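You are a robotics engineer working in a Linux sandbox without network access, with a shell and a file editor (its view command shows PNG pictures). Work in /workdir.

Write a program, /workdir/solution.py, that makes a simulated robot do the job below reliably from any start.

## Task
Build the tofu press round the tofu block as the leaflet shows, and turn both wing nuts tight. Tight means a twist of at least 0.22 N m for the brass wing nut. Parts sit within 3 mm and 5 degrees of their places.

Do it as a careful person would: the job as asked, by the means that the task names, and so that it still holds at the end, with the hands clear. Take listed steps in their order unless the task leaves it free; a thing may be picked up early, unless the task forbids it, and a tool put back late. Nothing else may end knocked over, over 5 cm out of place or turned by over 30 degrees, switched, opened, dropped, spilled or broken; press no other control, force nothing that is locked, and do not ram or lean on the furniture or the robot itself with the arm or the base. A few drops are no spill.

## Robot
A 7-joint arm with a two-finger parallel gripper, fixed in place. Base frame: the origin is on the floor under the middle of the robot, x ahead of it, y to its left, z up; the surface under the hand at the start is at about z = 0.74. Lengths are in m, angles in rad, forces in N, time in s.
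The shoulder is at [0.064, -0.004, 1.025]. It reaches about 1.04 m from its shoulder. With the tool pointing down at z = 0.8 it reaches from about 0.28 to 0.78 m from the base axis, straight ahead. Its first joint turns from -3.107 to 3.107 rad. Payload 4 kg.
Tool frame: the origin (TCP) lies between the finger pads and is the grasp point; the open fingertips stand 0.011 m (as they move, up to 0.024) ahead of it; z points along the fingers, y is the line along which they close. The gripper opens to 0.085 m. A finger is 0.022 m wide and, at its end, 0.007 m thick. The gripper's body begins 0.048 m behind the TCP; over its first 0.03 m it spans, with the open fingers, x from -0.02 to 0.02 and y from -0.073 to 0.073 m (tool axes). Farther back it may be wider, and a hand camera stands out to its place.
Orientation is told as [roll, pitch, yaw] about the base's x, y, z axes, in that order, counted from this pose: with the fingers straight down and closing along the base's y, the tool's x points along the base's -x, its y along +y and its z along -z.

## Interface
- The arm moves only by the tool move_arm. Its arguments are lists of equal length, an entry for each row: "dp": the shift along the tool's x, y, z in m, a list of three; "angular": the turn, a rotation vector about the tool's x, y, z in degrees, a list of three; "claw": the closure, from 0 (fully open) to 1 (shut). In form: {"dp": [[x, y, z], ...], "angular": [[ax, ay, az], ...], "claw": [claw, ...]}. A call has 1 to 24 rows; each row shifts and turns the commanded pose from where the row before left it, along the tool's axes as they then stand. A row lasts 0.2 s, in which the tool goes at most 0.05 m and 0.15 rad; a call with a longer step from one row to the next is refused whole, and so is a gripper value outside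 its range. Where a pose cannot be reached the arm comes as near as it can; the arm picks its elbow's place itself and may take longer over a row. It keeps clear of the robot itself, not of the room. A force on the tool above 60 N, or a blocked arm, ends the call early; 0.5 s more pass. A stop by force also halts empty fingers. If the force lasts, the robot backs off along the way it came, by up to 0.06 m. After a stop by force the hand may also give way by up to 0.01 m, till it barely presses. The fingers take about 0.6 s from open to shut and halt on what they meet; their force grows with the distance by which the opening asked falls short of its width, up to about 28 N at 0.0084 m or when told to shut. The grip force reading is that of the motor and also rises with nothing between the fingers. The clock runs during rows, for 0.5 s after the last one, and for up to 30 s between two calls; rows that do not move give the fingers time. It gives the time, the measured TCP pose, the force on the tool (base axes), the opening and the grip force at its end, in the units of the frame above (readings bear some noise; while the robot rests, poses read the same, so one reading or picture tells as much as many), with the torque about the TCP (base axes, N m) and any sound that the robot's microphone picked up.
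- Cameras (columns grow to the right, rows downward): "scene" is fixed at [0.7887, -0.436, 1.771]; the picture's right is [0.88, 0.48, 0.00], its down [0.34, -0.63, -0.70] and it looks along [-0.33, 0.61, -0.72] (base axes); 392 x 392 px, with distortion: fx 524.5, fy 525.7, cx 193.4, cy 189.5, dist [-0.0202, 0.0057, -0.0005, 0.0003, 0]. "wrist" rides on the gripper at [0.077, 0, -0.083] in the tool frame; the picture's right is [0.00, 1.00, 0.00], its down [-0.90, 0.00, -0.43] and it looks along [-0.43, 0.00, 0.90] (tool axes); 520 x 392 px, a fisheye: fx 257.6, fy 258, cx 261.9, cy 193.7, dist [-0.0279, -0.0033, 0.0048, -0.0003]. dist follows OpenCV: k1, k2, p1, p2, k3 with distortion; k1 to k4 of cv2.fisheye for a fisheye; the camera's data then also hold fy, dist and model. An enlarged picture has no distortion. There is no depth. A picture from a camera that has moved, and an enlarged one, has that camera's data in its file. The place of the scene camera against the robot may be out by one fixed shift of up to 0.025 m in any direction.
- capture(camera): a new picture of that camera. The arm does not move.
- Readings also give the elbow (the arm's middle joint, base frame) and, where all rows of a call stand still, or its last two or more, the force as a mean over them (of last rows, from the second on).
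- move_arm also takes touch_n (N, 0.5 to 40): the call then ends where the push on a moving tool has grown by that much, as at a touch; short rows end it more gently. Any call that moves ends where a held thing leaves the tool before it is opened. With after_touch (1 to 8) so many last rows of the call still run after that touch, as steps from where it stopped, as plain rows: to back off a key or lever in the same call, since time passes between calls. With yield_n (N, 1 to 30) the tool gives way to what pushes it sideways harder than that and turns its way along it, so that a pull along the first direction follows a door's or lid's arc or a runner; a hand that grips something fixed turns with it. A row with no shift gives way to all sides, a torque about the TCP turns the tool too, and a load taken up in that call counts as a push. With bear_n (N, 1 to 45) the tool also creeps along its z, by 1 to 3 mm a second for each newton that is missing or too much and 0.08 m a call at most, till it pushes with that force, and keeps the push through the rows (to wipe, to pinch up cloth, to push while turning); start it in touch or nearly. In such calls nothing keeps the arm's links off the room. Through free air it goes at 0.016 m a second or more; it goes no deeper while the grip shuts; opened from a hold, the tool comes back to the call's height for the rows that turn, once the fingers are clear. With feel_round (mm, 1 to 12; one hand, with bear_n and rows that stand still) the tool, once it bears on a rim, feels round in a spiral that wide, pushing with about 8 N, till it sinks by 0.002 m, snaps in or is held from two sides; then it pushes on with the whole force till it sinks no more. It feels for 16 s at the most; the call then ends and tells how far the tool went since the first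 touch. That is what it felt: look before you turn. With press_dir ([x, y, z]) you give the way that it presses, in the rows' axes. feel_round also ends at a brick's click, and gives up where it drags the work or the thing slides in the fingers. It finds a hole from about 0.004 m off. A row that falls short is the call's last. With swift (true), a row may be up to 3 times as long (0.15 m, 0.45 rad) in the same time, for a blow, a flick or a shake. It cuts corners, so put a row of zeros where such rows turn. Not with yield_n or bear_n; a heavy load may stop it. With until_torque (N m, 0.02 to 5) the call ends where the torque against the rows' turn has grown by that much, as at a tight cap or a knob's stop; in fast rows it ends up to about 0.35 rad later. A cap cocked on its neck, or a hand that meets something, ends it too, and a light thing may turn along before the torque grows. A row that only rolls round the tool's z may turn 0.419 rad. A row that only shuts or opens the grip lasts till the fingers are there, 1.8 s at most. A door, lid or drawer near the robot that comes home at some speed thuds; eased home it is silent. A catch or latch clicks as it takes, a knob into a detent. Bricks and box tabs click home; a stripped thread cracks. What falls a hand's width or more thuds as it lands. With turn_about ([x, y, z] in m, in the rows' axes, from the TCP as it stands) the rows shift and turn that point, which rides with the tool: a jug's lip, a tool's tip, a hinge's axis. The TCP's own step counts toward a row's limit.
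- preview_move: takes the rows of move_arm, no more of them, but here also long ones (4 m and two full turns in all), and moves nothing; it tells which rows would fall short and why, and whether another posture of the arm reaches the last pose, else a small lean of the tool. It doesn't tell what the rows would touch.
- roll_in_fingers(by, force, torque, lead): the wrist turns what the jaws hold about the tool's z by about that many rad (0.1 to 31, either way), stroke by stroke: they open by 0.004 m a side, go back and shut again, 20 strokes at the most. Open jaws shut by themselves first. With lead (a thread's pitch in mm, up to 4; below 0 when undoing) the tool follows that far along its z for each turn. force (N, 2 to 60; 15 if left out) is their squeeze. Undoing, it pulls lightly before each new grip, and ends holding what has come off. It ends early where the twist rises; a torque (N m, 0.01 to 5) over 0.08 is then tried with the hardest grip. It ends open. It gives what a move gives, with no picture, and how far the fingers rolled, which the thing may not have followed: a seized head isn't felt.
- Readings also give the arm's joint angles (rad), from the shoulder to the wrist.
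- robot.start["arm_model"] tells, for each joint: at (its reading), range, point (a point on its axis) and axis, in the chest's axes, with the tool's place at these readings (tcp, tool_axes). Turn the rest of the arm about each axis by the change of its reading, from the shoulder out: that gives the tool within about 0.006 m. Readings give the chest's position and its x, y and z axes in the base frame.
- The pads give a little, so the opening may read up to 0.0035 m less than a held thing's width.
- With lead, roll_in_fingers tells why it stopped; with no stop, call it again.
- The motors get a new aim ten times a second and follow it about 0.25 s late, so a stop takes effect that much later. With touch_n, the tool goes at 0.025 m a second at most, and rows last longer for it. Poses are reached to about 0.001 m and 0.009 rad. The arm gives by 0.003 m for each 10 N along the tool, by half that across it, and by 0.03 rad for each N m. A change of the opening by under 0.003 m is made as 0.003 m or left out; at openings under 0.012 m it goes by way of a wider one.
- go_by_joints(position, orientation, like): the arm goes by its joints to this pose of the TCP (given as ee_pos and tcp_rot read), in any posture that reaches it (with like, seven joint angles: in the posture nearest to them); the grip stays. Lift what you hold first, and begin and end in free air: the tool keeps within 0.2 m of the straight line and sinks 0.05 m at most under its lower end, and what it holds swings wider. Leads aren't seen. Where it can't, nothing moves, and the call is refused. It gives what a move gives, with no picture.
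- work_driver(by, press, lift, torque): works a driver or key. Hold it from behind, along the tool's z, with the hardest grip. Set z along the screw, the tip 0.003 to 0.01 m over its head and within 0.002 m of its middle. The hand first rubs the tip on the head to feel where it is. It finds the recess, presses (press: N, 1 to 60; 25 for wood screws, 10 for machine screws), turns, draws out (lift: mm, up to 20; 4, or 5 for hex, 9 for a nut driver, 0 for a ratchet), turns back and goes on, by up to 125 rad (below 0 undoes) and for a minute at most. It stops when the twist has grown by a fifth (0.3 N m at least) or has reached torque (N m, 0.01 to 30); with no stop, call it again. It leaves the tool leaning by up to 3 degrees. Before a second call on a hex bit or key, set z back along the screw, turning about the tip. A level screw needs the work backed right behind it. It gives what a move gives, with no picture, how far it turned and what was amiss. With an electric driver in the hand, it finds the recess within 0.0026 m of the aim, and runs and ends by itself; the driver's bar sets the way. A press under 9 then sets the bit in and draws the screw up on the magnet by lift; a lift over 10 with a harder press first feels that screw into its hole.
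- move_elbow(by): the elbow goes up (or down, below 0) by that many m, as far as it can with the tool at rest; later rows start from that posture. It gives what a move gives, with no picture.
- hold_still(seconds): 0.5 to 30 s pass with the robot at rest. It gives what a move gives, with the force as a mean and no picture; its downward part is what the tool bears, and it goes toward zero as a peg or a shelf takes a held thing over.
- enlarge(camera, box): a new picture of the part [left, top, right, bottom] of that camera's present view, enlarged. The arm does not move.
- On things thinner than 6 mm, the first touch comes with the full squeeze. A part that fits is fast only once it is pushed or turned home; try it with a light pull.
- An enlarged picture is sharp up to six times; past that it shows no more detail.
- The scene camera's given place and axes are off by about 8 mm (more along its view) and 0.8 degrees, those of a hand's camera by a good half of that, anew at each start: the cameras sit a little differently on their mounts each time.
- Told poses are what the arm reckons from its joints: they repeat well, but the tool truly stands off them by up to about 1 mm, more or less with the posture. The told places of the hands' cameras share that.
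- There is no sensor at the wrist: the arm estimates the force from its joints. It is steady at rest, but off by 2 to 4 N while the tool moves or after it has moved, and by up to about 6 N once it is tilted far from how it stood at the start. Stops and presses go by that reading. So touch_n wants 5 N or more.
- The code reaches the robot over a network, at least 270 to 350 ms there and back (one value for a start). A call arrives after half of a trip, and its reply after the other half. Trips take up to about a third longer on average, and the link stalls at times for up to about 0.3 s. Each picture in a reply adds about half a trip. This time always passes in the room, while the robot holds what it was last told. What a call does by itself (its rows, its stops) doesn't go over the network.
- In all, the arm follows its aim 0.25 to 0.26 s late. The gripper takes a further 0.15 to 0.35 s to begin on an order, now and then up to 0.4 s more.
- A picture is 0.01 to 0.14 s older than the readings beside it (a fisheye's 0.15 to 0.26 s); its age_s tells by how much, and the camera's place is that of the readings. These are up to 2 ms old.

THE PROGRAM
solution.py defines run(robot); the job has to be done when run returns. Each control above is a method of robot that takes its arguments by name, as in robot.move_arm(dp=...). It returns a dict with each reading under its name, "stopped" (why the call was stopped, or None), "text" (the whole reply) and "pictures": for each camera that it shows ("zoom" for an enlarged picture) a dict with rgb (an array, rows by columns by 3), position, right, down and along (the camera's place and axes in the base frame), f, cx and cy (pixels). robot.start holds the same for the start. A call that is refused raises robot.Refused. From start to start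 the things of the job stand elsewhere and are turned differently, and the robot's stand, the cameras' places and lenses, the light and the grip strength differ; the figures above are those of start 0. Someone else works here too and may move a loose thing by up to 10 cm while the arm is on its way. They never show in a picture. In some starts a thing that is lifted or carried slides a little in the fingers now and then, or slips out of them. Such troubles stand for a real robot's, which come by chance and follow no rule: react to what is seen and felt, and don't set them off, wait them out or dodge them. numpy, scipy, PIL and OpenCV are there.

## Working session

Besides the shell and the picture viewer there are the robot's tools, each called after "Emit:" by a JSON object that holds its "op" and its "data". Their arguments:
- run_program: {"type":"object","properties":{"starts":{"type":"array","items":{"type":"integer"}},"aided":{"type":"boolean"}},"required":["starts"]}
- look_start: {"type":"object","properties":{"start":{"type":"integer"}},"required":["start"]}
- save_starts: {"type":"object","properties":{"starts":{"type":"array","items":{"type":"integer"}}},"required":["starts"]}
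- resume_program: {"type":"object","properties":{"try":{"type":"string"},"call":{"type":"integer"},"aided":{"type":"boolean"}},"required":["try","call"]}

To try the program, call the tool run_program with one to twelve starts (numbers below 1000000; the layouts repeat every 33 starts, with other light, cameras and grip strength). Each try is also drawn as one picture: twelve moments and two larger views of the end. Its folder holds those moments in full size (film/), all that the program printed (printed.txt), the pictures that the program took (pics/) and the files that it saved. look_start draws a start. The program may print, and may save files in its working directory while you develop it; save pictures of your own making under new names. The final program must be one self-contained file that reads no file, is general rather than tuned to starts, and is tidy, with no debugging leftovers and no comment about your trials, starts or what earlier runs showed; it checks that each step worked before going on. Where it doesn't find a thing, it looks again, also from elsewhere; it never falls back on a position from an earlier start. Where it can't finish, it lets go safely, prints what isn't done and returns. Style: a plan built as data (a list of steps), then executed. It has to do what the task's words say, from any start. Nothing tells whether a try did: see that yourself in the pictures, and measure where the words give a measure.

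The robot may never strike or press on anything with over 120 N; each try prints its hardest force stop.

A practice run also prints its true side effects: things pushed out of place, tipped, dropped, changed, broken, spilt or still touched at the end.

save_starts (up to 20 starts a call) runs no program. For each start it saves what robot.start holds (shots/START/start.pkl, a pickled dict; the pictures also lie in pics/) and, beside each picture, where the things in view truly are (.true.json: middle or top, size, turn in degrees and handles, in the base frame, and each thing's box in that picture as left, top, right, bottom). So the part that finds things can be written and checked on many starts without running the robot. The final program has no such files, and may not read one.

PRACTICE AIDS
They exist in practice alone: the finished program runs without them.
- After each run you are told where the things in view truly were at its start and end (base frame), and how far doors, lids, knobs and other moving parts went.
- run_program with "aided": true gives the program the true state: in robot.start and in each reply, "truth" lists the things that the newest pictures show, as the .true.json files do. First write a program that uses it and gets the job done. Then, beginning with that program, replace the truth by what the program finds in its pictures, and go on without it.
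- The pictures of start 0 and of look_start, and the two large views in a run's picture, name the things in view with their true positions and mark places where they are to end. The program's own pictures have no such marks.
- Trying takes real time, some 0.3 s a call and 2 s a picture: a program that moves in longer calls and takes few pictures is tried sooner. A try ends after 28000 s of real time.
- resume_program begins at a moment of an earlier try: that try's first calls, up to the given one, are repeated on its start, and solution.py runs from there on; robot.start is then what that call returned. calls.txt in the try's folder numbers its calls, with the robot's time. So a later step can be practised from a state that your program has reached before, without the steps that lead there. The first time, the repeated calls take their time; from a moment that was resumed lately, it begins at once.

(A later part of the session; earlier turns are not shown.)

```bash
cd /workdir; cat src/a_geom.py src/a_kinds.py src/d_arm.py
```

```text
"""Builds the tofu press as its leaflet shows and turns both wing nuts tight.

Parts are found by colour, then measured by fitting the edges of their shapes to the hand
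camera's pictures. The job is the list PLAN at the end of this file; each step is checked.
"""
import collections
import functools
import itertools
from dataclasses import dataclass

import cv2
import numpy as np
from scipy import ndimage
from scipy.optimize import least_squares
from scipy.spatial import ConvexHull
from scipy.spatial.distance import cdist
from scipy.spatial.transform import Rotation

MM = 1e-3
DEG = np.pi / 180
TABLE_Z = 0.74
WIDEST = 0.0853
UP = np.array([0.0, 0.0, 1.0])


class Trouble(Exception):
    """Something did not go as it should; the step may be tried again."""


# ---------------------------------------------------------------- poses

def pose(shift=(0, 0, 0), turn=(0, 0, 0)):
    """A 4x4 pose from a shift and a rotation vector."""
    T = np.eye(4)
    T[:3, :3] = Rotation.from_rotvec(turn).as_matrix()
    T[:3, 3] = shift
    return T


def shift(x=0.0, y=0.0, z=0.0):
    return pose((x, y, z))


def turn(x=0.0, y=0.0, z=0.0):
    return pose(turn=(x, y, z))


def inv(T):
    out = np.eye(4)
    out[:3, :3] = T[:3, :3].T
    out[:3, 3] = -T[:3, :3].T @ T[:3, 3]
    return out


def apply(T, points):
    return np.asarray(points, float) @ T[:3, :3].T + T[:3, 3]


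def spread(poses, points):
    """The points at each of many poses."""
    return points @ poses[:, :3, :3].transpose(0, 2, 1) + poses[:, None, :3, 3]


def twist(T):
    """Shift and rotation vector of a pose, as six numbers."""
    return np.r_[T[:3, 3], Rotation.from_matrix(T[:3, :3]).as_rotvec()]


def norm(v):
    return np.linalg.norm(v, axis=-1)


def unit(v):
    return v / (norm(v)[..., None] + 1e-12)


def wrap(angle):
    return (angle + np.pi) % (2 * np.pi) - np.pi


def heading(T):
    return np.arctan2(T[1, 0], T[0, 0])


def on_table(x, y, yaw):
    return pose((x, y, TABLE_Z), (0, 0, yaw))


def lifted(T, height):
    return shift(z=height) @ T


SAME = np.eye(4)
DOWN = turn(y=np.pi)
HALF_TURN = turn(z=np.pi)


# ---------------------------------------------------------------- shapes

class Prism:
    """A convex outline drawn out along one axis; a round one shows no edges along its side."""

    def __init__(self, outline, low, high, axis=2, smooth=False):
        outline = np.array(outline, float) * MM
        across = np.eye(3)[[k for k in range(3) if k != axis]]
        along = np.eye(3)[axis]
        ring = outline @ across
        following = np.roll(ring, -1, axis=0)
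        sides = unit(np.cross(following - ring, along))
        sides *= np.sign(((ring - ring.mean(0)) * sides).sum(1))[:, None]
        low, high = along * low * MM, along * high * MM
        self.normals = np.vstack([sides, along, -along])
        self.offsets = np.r_[(sides * ring).sum(1), high @ along, -low @ along]
        self.corners = np.vstack([ring + low, ring + high])
        self.edges = []
        for i in range(len(ring)):
            self.edges += [(ring[i] + high, following[i] + high, sides[i], along, False),
                           (ring[i] + low, following[i] + low, sides[i], -along, False),
                           (ring[i] + low, ring[i] + high, sides[i], sides[i - 1], smooth)]

    def distance(self, points):
        """A lower bound of the distance from the surface, below zero inside."""
        return (points @ self.normals.T - self.offsets).max(-1)

    def hides(self, eye, points, grown=0.0):
        room = self.offsets + grown - self.normals @ eye
        rate = (points - eye) @ self.normals.T
        reach = room / np.where(abs(rate) < 1e-12, 1e-12, rate)
        enter = np.where(rate < 0, reach, 0).max(1)
        leave = np.where(rate >= 0, reach, 1).min(1)
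        return np.maximum(enter, 0) < np.minimum(leave, 1)

    def tops(self, T, spots, grown):
        """The height of its top over each spot when it stands at T; zero beside it."""
        normals = self.normals @ T[:3, :3].T
        room = self.offsets + grown + normals @ T[:3, 3] - spots @ normals[:, :2].T
        heights = room / np.where(abs(normals[:, 2]) < 1e-9, 1e-9, normals[:, 2])
        upward = normals[:, 2] > -1e-9
        top = heights[..., upward].min(-1)
        return np.where(top > heights[..., ~upward].max(-1), top, 0)

    def skin(self, spacing):
        """Points spread over its surface."""
        low, high = self.corners.min(0), self.corners.max(0)
        axes = [np.linspace(a, b, int((b - a) / spacing) + 2) for a, b in zip(low, high)]
        grid = np.stack(np.meshgrid(*axes), -1).reshape(-1, 3)
        edges = [np.linspace(a, b, int(norm(b - a) / spacing) + 2) for a, b, *_ in self.edges]
        return np.vstack([grid[abs(self.distance(grid) + 0.2 * spacing) < 0.21 * spacing]] + edges)


def box(x0, x1, y0, y1, z0, z1):
    return Prism([(x0, y0), (x1, y0), (x1, y1), (x0, y1)], z0, z1)


def circle(x, y, radius, count=32):
    angles = np.arange(count) * 2 * np.pi / count
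    return np.c_[x + radius * np.cos(angles), y + radius * np.sin(angles)]


def rod(x, radius, z0, z1):
    return Prism(circle(x, 0, radius), z0, z1, smooth=True)


class Shape:
    """A union of prisms, given in mm, with points sampled along its outer edges.

    The origin is in the middle of the underside. `holes` are (x, radius, z) of the rims of bores,
    `lines` are the x of lines across the top, and `bevel` is the radius of the rounded edges.
    """

    def __init__(self, prisms, holes=(), lines=(), spacing=3.0, bevel=0.5):
        self.prisms, self.spacing, self.bevel = prisms, spacing * MM, bevel * MM
        corners = np.vstack([p.corners for p in prisms])
        self.low, self.high = corners.min(0), corners.max(0)
        self.middle, self.size = (self.low + self.high) / 2, self.high - self.low
        self.corners = np.array(list(itertools.product(*zip(self.low, self.high))))
        rows = self._samples([edge for p in prisms for edge in p.edges])
        points, first, second = rows[:, :3], rows[:, 6:9], rows[:, 9:12]
        outer = np.ones(len(rows), bool)
        for probe in (first - second, second - first, first + second):
            outer &= self.distance(points + 0.1 * MM * unit(probe)) > 0
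        rims = [(np.r_[x * MM, self.low[1], self.high[2]], np.r_[x * MM, self.high[1:]], UP, UP, False) for x in lines]
        for x, radius, z in holes:
            ring = np.c_[circle(x, 0, radius, 16), np.full(16, z)] * MM
            face = np.array([0, 0, np.sign(z * MM - self.high[2] / 4)])
            rims += [(a, b, face, unit(ring.mean(0) - (a + b) / 2), False)
                     for a, b in zip(ring, np.roll(ring, -1, axis=0))]
        rows = np.vstack([rows[outer]] + ([self._samples(rims)] if rims else []))
        self.points, self.tangents, self.first, self.second = np.split(rows[:, :12], 4, axis=1)
        self.smooth, self.lengths = rows[:, 12] > 0, rows[:, 13]

    def _samples(self, edges):
        rows = []
        for a, b, first, second, smooth in edges:
            length = norm(b - a)
            count = max(1, round(length / self.spacing))
            for t in (np.arange(count) + 0.5) / count:
                rows.append(np.r_[a + t * (b - a), (b - a) / length, first, second, smooth, length / count])
        return np.array(rows)

    def distance(self, points):
        return np.min([p.distance(points) for p in self.prisms], axis=0)

    def hides(self, eye, points, grown=0.0):
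        return np.any([p.hides(eye, points, grown) for p in self.prisms], axis=0)


def mirrored(make):
    return [make(-1), make(1)]


def tofu_block(width):
    return Shape([box(-44, 44, -width / 2, width / 2, 0, 40)], bevel=2.0)


def notched_board(half, notch, solid, prongs):
    """A board with two notches 13 mm wide; `solid` and `prongs` are spans of height."""
    return Shape([box(-half, half, -6, 6, *solid), box(6.5 - notch, notch - 6.5, -6, 6, *prongs)]
                 + mirrored(lambda s: box(s * (notch + 6.5), s * half, -6, 6, *prongs)))


BED_TOP, GROOVE_FLOOR, RECESS_FLOOR, SHOULDER, STUD_TOP, STUD_X = 22, 14, 18, 104, 130.5, 88
WING_SPAN, WING_TIPS = 46 * MM, np.array([0, 0, 18.65 * MM])
WING = [(8, 2.8), (15.7, 6.3), (23, 14.3), (23, 23), (15, 24), (8, 13)]

BED = Shape(
    [box(-105, 105, -62, 62, 0, GROOVE_FLOOR), box(-46.5, 46.5, -26.5, 26.5, GROOVE_FLOOR, RECESS_FLOOR)]
    + mirrored(lambda s: box(-105, 105, s * 42.5, s * 62, GROOVE_FLOOR, BED_TOP))
    + mirrored(lambda s: box(s * 72.5, s * 105, -42.5, 42.5, GROOVE_FLOOR, BED_TOP))
    + mirrored(lambda s: box(s * 46.5, s * 72.5, -29.5, 29.5, GROOVE_FLOOR, BED_TOP))
    + mirrored(lambda s: box(-46.5, 46.5, s * 26.5, s * 29.5, GROOVE_FLOOR, BED_TOP))
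    + mirrored(lambda s: rod(s * STUD_X, 7.3, BED_TOP, SHOULDER))
    + mirrored(lambda s: rod(s * STUD_X, 4, SHOULDER, STUD_TOP - 0.6)), bevel=0.8)
DRAIN = Shape([box(-45.5, 45.5, -25.5, 25.5, 0, 14)], bevel=1.2,
              lines=[x + side for x in np.linspace(-34, 34, 6) for side in (-1.6, 1.6)])
TOFU = tofu_block(52)
LONG = notched_board(72, 54, (0, 38), (38, 68))
SHORT = notched_board(54, 36, (30, 60), (0, 30))
LID = Shape([box(-46.5, 46.5, -28.5, 28.5, 0, 8), box(-61, 61, -11, 11, 8, 30)])
BAR = Shape([box(-104, 104, -14, 14, 0, 14)], holes=[(s * STUD_X, 4.5, z) for s in (-1, 1) for z in (0, 14)])
NUT = Shape([rod(0, 9, 0, 12.5)] + mirrored(lambda s: Prism([(s * x, z) for x, z in WING], -2.5, 2.5, axis=1)),
            holes=[(0, 4.3, 0), (0, 4.3, 12.5)], spacing=1.5)
DISH = Shape([box(-69, 69, -49, 49, 0, 5)] + mirrored(lambda s: box(-68, 68, s * 49, s * 55, 5, 11))
             + mirrored(lambda s: box(s * 69, s * 75, -48, 48, 5, 11)), bevel=2.0)
RACK = Shape([box(-65, 65, -94, 94, 0, 6)]
             + [box(-65, 65, y + s * 6.5, y + s * 13, 6, 18) for y in (-75, -25, 25, 75) for s in (-1, 1)])
LEAFLET = Shape([Prism([(-97, 0), (97, 0), (97, 265)], -210, 210, axis=0)], spacing=8.0)


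def fingertip(opening):
    """How far the fingertips stand ahead of the TCP."""
    return np.sqrt(0.0571 ** 2 - (opening / 2 - 0.005) ** 2) * 0.94 - 0.0294


class Hand:
    """The fingers, their links, the gripper's body and its cameras, in the tool frame."""

    def __init__(self, opening):
        y, z = opening / 2 / MM, fingertip(opening) / MM
        pad = [(y, z), (y + 7.5, z), (y + 13, z - 14), (y + 14, z - 44), (y, z - 38)]
        link = [(y + 1, z - 38), (y + 28, z - 43), (y + 34, z - 51), (57 + y / 3, -66), (57, -90), (6, -90)]
        self.fingers = (mirrored(lambda s: Prism([(s * a, b) for a, b in pad], -11, 11, axis=0))
                        + mirrored(lambda s: Prism([(s * a, b) for a, b in link], -16, 16, axis=0))
                        + [box(-20, 20, -40, 40, -110, -54)])
        self.prisms = self.fingers + [box(56, 104, -20, 20, -119, -74), box(26, 95, -53, 53, -180, -125),
                                      box(-66, -31, -22, 22, -139, -76), box(-44, 44, -44, 44, -330, -100)]
        self.corners = np.vstack([p.corners for p in self.prisms])
        points = np.vstack([p.skin((5 if k < 2 else 10) * MM) for k, p in enumerate(self.prisms)])
        self.points = points[self.distance(points) > -3 * MM]

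    def distance(self, points):
        return np.min([p.distance(points) for p in self.prisms], axis=0)


@functools.lru_cache(maxsize=None)
def hand_of_width(millimetres):
    return Hand(millimetres * MM)


def hand(opening):
    return hand_of_width(round(min(opening, WIDEST) / MM))


# ---------------------------------------------------------------- the parts and how they can be held

@dataclass(frozen=True, eq=False)
class Grip:
    """The tool's pose on a part, the part's width there, and how ill that grip suits it."""
    tool: np.ndarray
    width: float
    cost: float = 0.0

    def askew(self, angle):
        """The tool's pose if it is tipped sideways about the pads, so that the part must tip to meet them."""
        pads = shift(z=fingertip(self.width) - 5 * MM)
        return self.tool @ pads @ turn(x=angle) @ inv(pads)


def grips_from_above(width, tips, offset=0, lean=0, axes=SAME, cost=0.0):
    """Both grips with the fingertips `tips` mm over the underside, moved and leant towards the camera."""
    return [Grip(side @ axes @ shift(-offset * MM, 0, tips * MM) @ turn(y=-lean * DEG) @ DOWN
                 @ shift(z=-fingertip(width * MM)), width * MM, cost) for side in (SAME, HALF_TURN)]


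def grips_all_round(shape, low, high, axis):
    """Grips on two opposite faces of a box (mm) in a shape, from every side, with enough of the pads on them."""
    middle, half = np.add(high, low) / 2, np.subtract(high, low) / 2
    width, flat = 2 * half[axis] * MM, [k for k in range(3) if k != axis]
    axes = (turn(z=np.pi / 2), SAME, turn(x=np.pi / 2))[axis]
    pad = np.array(list(itertools.product(np.arange(-10.5, 11), [0], np.arange(-34.5, 0))))
    centre, needed, grips = shape.middle / MM - middle, min(60, 2 * np.prod(half[flat])), []
    for angle, side in itertools.product(np.arange(0, 360, 15) * DEG, (SAME, HALF_TURN)):
        frame = axes @ turn(y=angle) @ side
        ahead, short = np.sign(frame[:3, 2] + 1e-6), 2 + 11 * abs(frame[:3, 0])
        deepest = ahead * centre + shape.size / 2 / MM - short
        depths = [np.unique(np.minimum([7 - h, h + 6, h - short[k], *(d for d in range(-32, 33, 16) if abs(d) < h)],
                                       deepest[k]).round()) if k != axis else [0] for k, h in enumerate(half)]
        for tips in ahead * list(itertools.product(*depths)):
            points = (apply(frame, pad) + tips)[:, flat]
            touching = points[(abs(points) < half[flat]).all(1)]
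            if len(touching) >= needed:
                cost = 3 * needed / len(touching) + norm(touching.mean(0) - centre[flat]) / 25
                grips.append(Grip(shift(*(middle + tips) * MM) @ frame @ shift(z=-fingertip(width)), width, cost))
    return grips


def wing_pinches():
    """Grips on a nut's wing tips, at every lean and as deep as the table allows in each of its rests."""
    grips = []
    for angle, lean, side in itertools.product(np.arange(4) * np.pi / 2, np.arange(-60, 61, 7.5) * DEG, (SAME, HALF_TURN)):
        rest, slope = turn(x=angle), np.array([abs(np.sin(lean)), np.cos(lean)])
        room = rest[2, :3] @ WING_TIPS - apply(rest, NUT.points)[:, 2].min() - 1.4 * MM
        across = min(11 * MM, room / slope.sum())
        depth = min((room - across * slope[0]) / slope[1], 17 * MM)
        tool = (shift(*WING_TIPS) @ inv(rest) @ QUARTER_TURN @ side @ turn(y=lean) @ DOWN
                @ shift(np.sign(lean) * (11 * MM - across), 0, depth - fingertip(WING_SPAN)))
        grips.append(Grip(tool, WING_SPAN, 12 * MM / depth))
    return grips


class GripSet:
    def __init__(self, grips):
        self.all = grips
        self.tools, self.costs = np.array([g.tool for g in grips]), np.array([g.cost for g in grips])
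        self.corners = np.array([hand(g.width).corners for g in grips])


@dataclass(frozen=True, eq=False)
class Kind:
    """A sort of thing: `grips` serve to fit it, `pinches` to move it or turn it over."""
    name: str
    shape: Shape
    material: str
    count: int = 1
    grips: tuple = ()
    pinches: tuple = ()
    rests: tuple = (SAME,)
    reversible: bool = False
    soft: bool = False
    stand: "Kind" = None

    def fitting(self):
        return GripSet(self.grips)

    def handling(self):
        grips = [g for pinch in self.pinches for g in grips_all_round(self.shape, *pinch)]
        grips += wing_pinches() if self.shape is NUT else []
        return GripSet(self.grips + [g for g in grips if hand(g.width + 3 * MM).distance(
            apply(inv(g.tool), self.shape.points)).min() > 0])

    def resting(self, rest, x, y, yaw):
        """The pose with its middle over x, y, lying on the table in that way."""
        T = turn(z=yaw) @ rest @ pose(-self.shape.middle)
        return shift(x, y, TABLE_Z - apply(T, self.shape.points)[:, 2].min()) @ T


ON_FACE, ON_END, OVER = turn(x=np.pi / 2), turn(y=np.pi / 2), turn(x=np.pi)
QUARTER_TURN = turn(z=np.pi / 2)

ANY_SIDE = (SAME, ON_END, ON_FACE, OVER)

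PRESS_BED = Kind("press bed", BED, "steel")
BOARD_RACK = Kind("rack", RACK, "dark wood")
TOFU_DISH = Kind("dish", DISH, "blue")
LEAFLET_STAND = Kind("leaflet", LEAFLET, "white")
DRAIN_BOARD = Kind("drain board", DRAIN, "red wood", 1, grips_from_above(52, 5, 18, -15),
                   [((-45, -26, 0), (45, 26, 14), 1), ((-45, -26, 0), (45, 26, 14), 2)], ANY_SIDE)
TOFU_BLOCK = Kind("tofu", TOFU, "white", 1, grips_from_above(52, 7),
                  [((-44, -26, 0), (44, 26, 40), 1), ((-44, -26, 0), (44, 26, 40), 2)], ANY_SIDE[:3],
                  reversible=True, soft=True, stand=TOFU_DISH)
LONG_BOARD = Kind("long board", LONG, "pale wood", 2, grips_from_above(12, 53, 9),
                  [((-47, -6, 0), (47, 6, 68), 1), ((-47, -6, 0), (47, 6, 68), 2)], ANY_SIDE, stand=BOARD_RACK)
SHORT_BOARD = Kind("short board", SHORT, "pale wood", 2,
                   grips_from_above(12, 44, 15, 12) + grips_from_above(12, 44, -15, -12, cost=0.7),
                   [((-54, -6, 30), (54, 6, 60), 1), ((-29, -6, 0), (29, 6, 60), 1), ((-29, -6, 0), (29, 6, 60), 2)],
                   ANY_SIDE, stand=BOARD_RACK)
PRESS_LID = Kind("lid", LID, "pale wood", 1, grips_from_above(22, 12),
                 [((-61, -11, 8), (61, 11, 30), 1), ((-46, -28.5, 0), (46, 28.5, 8), 1), ((-46, -11, 0), (46, 11, 30), 2)],
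                 (SAME, ON_END, OVER))
CROSS_BAR = Kind("cross bar", BAR, "dark wood", 1, grips_from_above(28, 3),
                 [((-80, -14, 0), (80, 14, 14), 1), ((-80, -14, 0), (80, 14, 14), 2)], (SAME, ON_FACE), reversible=True)
WING_NUT = Kind("wing nut", NUT, "brass", 2,
                [grip for lean in (0, -13, -22)
                 for grip in grips_from_above(46, 2 - lean / 5, 0, lean, QUARTER_TURN, abs(lean) / 15)],
                [((-3, -9, 0), (3, 9, 12.5), 1)], (ON_FACE, SAME, OVER))
SCENE = (PRESS_BED, LEAFLET_STAND, TOFU_BLOCK, DRAIN_BOARD, CROSS_BAR, PRESS_LID, LONG_BOARD, SHORT_BOARD,
         WING_NUT, BOARD_RACK, TOFU_DISH)


@dataclass(frozen=True, eq=False)
class Seat:
    """A part's place in the bed's frame; it starts to go in `entry` above that, one end first if `snug`."""
    name: str
    kind: Kind
    place: np.ndarray
    entry: float
    snug: bool = False

    @property
    def places(self):
        return [self.place @ turn(z=angle * DEG) for angle in range(0, 360, 30 if self.kind is WING_NUT else 180)]

    @property
    def slack(self):
        return sigmas(2, 2, 11, 8, 8, 180) if self.kind is WING_NUT else sigmas(2.2, 2.2, 2.2, 3.5, 3.5, 3.5)


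def misfit(shape, actual, wanted):
    """How far the middle of a shape is from where it should be, and how far it is turned."""
    return twist(inv(wanted @ pose(shape.middle)) @ actual @ pose(shape.middle))


class Thing:
    """One thing. Its pose is None while unknown, and in the tool frame while it is held."""

    def __init__(self, kind, place=None):
        self.kind, self.name, self.shape, self.pose = kind, kind.name, kind.shape, place
        self.held, self.seat, self.tight = False, None, False

    @property
    def middle(self):
        return apply(self.pose, self.shape.middle)


# ---------------------------------------------------------------- the arm

class Kinematics:
    """The arm with its elbow up, as two links and a ball wrist."""

    def __init__(self, start):
        model = start["arm_model"]
        points, axes = np.array(model["point"]), np.array(model["axis"])
        self.limits = np.array(model["range"])
        self.shoulder = np.array(start["chest position"]) + [*points[0, :2], points[1, 2]]
        self.upper = abs((points[3] - points[1]) @ axes[2])
        self.fore = abs((points[5] - points[3]) @ axes[4])
        self.hand = abs((np.array(model["tcp"]) - points[5]) @ axes[6])
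        self.near, self.far = self.span(self.limits[3, 1] - 0.06), self.span(0.25)

    def span(self, elbow):
        return np.sqrt(self.upper ** 2 + self.fore ** 2 + 2 * self.upper * self.fore * np.cos(elbow))

    def wrist(self, tool):
        return tool[..., :3, 3] - self.hand * tool[..., :3, 2] - self.shoulder

    def bends(self, wrist):
        """The shoulder's swing and lean and the elbow's angle that bring the wrist nearest to a place."""
        span = np.clip(norm(wrist), self.near, self.far)
        elbow = np.arccos((span ** 2 - self.upper ** 2 - self.fore ** 2) / (2 * self.upper * self.fore))
        lean = np.arctan2(norm(wrist[..., :2]), wrist[..., 2]) - np.arcsin(self.fore * np.sin(elbow) / span)
        return np.arctan2(wrist[..., 1], wrist[..., 0]), lean, elbow

    def joints(self, tool, like=(0, 0, 0, 0, 0, 0.15, 0)):
        """The joint angles for one tool pose or many, with the wrist bent as in `like`; NaN where out of reach."""
        wrist = self.wrist(tool)
        swing, lean, elbow = self.bends(wrist)
        side = np.stack([-np.sin(swing), np.cos(swing), 0 * swing], -1)
        along = np.stack([np.sin(lean + elbow) * np.cos(swing), np.sin(lean + elbow) * np.sin(swing),
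                          np.cos(lean + elbow)], -1)
        R = np.stack([np.cross(side, along), side, along], -2) @ tool[..., :3, :3]
        likeness = R[..., :2, 2] @ [np.cos(like[4]), -np.sin(like[4])] + 2 * (1 - R[..., 2, 2] ** 2) * np.sin(like[5])
        way = np.where(likeness > 0, 1, -1)
        q = np.stack([swing, lean, 0 * swing, elbow, -np.arctan2(way * R[..., 1, 2], way * R[..., 0, 2]),
                      way * np.arccos(np.clip(R[..., 2, 2], -1, 1)),
                      np.arctan2(way * R[..., 2, 1], way * R[..., 2, 0])], -1)
        free = ((q > self.limits[:, 0] + 0.05) & (q < self.limits[:, 1] - 0.05)).all(-1)
        free &= (abs(norm(wrist) - self.span(elbow)) < 1e-6) & (abs(q[..., 6]) < self.limits[6, 1] - 0.15)
        return np.where(free[..., None], q, np.nan)

    def reaches(self, tool):
        return np.isfinite(self.joints(tool)[..., 0])

    def tool(self, q):
        elbow = pose(self.shoulder) @ turn(z=q[0]) @ turn(y=q[1]) @ shift(z=self.upper) @ turn(y=q[3])
        return (elbow @ shift(z=self.fore) @ turn(z=-q[4]) @ turn(y=q[5]) @ turn(z=np.pi - q[6])
                @ shift(z=self.hand))

    def tool_at(self, q, place):
        """The tool's pose at a place, with the wrist's joints as they are in q."""
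        q = q.copy()
        for _ in range(10):
            tool = self.tool(q)
            tool[:3, 3] = place
            q[[0, 1, 3]] = (q[[0, 1, 3]] + self.bends(self.wrist(tool))) / 2
        return tool

    def within_reach(self, tool, radius=np.inf):
        """The pose, moved level towards or away from the shoulder as far as the arm needs."""
        wrist = self.wrist(tool)
        out = norm(wrist[..., :2])
        least, most = (np.sqrt(np.maximum(span ** 2 - wrist[..., 2] ** 2, 0.03)) for span in (self.near, self.far))
        moved = tool.copy()
        moved[..., :2, 3] += unit(wrist[..., :2]) * (np.clip(np.minimum(out, radius), least, most) - out)[..., None]
        return moved

    def tipped(self, tool, pivot, angle):
        """The pose, tipped about a point so that the wrist comes nearer to the shoulder."""
        axis = unit(np.cross(pivot - self.shoulder, UP))
        return shift(*pivot) @ turn(*axis * angle) @ shift(*-pivot) @ tool


def between(a, b, count):
    """Poses on the straight way from a to b, without a itself."""
    move = twist(inv(a) @ b)
    return [a @ pose(move[:3] * t, move[3:] * t) for t in np.arange(1, count + 1) / count]


def row_count(a, b, step, angle):
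    move = twist(inv(a) @ b)
    return max(1, int(np.ceil(max(norm(move[:3]) / step, norm(move[3:]) / angle))))


class Arm:
    """Moves and readings. Rows count from the commanded pose, `aim`, which the tool keeps near."""
    PLAY = np.r_[np.full(3, 0.5 * MM), np.full(3, 0.25 * DEG)]
    STILL = np.zeros(6)

    def __init__(self, robot):
        self.robot, self.kin, self.claw, self.dropped = robot, Kinematics(robot.start), 0.0, False
        self.read(robot.start)
        self.aim = self.tool

    def read(self, reply):
        self.tool = pose(reply["ee_pos"], Rotation.from_euler("xyz", reply["tcp_rot"]).as_rotvec()) @ DOWN
        self.opening, self.angles = reply["opening"], np.array(reply["joint angles"])
        self.force = np.array(reply.get("mean force", reply["wrist_force"]))
        self.torque = np.array(reply["wrist_torque"])
        self.stopped = reply["stopped"]
        self.dropped |= "left the tool" in (self.stopped or "")

    def send(self, rows, **options):
        """Runs rows given as twists; False if they were stopped early."""
        for part in np.array_split(np.array(rows), -(-len(rows) // 24)):
            self.read(self.robot.move_arm(dp=part[:, :3].tolist(), angular=(part[:, 3:] / DEG).tolist(),
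                                          claw=[self.claw] * len(part), **options))
            if self.stopped:
                self.aim = self.tool
                return False
            for row in part:
                self.aim = self.aim @ pose(row[:3], row[3:])
        if not options:
            ahead = np.clip(twist(inv(self.tool) @ self.aim), -self.PLAY, self.PLAY)
            self.aim = self.tool @ pose(ahead[:3], ahead[3:])
        return True

    def follow(self, poses, step=0.03, angle=7 * DEG, **options):
        way = [self.aim]
        for goal in poses:
            way += between(way[-1], goal, row_count(way[-1], goal, step, angle))
        return self.send([twist(inv(a) @ b) for a, b in zip(way, way[1:])] + [self.STILL] * 2, **options)

    def rest(self, seconds=0.5):
        self.read(self.robot.hold_still(seconds=seconds))

    def grip(self, opening, settle=False):
        self.claw = float(np.clip(1 - opening / WIDEST, 0, 1))
        self.send([self.STILL])
        if settle:
            self.rest(1.5)
        self.dropped = False

    def take_posture(self, goal, joints):
        """Goes to a pose in free air by the joints, ending near the given ones."""
        try:
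            self.read(self.robot.go_by_joints(
                position=goal[:3, 3].tolist(), like=joints.tolist(),
                orientation=Rotation.from_matrix((goal @ DOWN)[:3, :3]).as_euler("xyz").tolist()))
        except self.robot.Refused:
            return False
        self.aim = self.tool if self.stopped else goal
        return True
```

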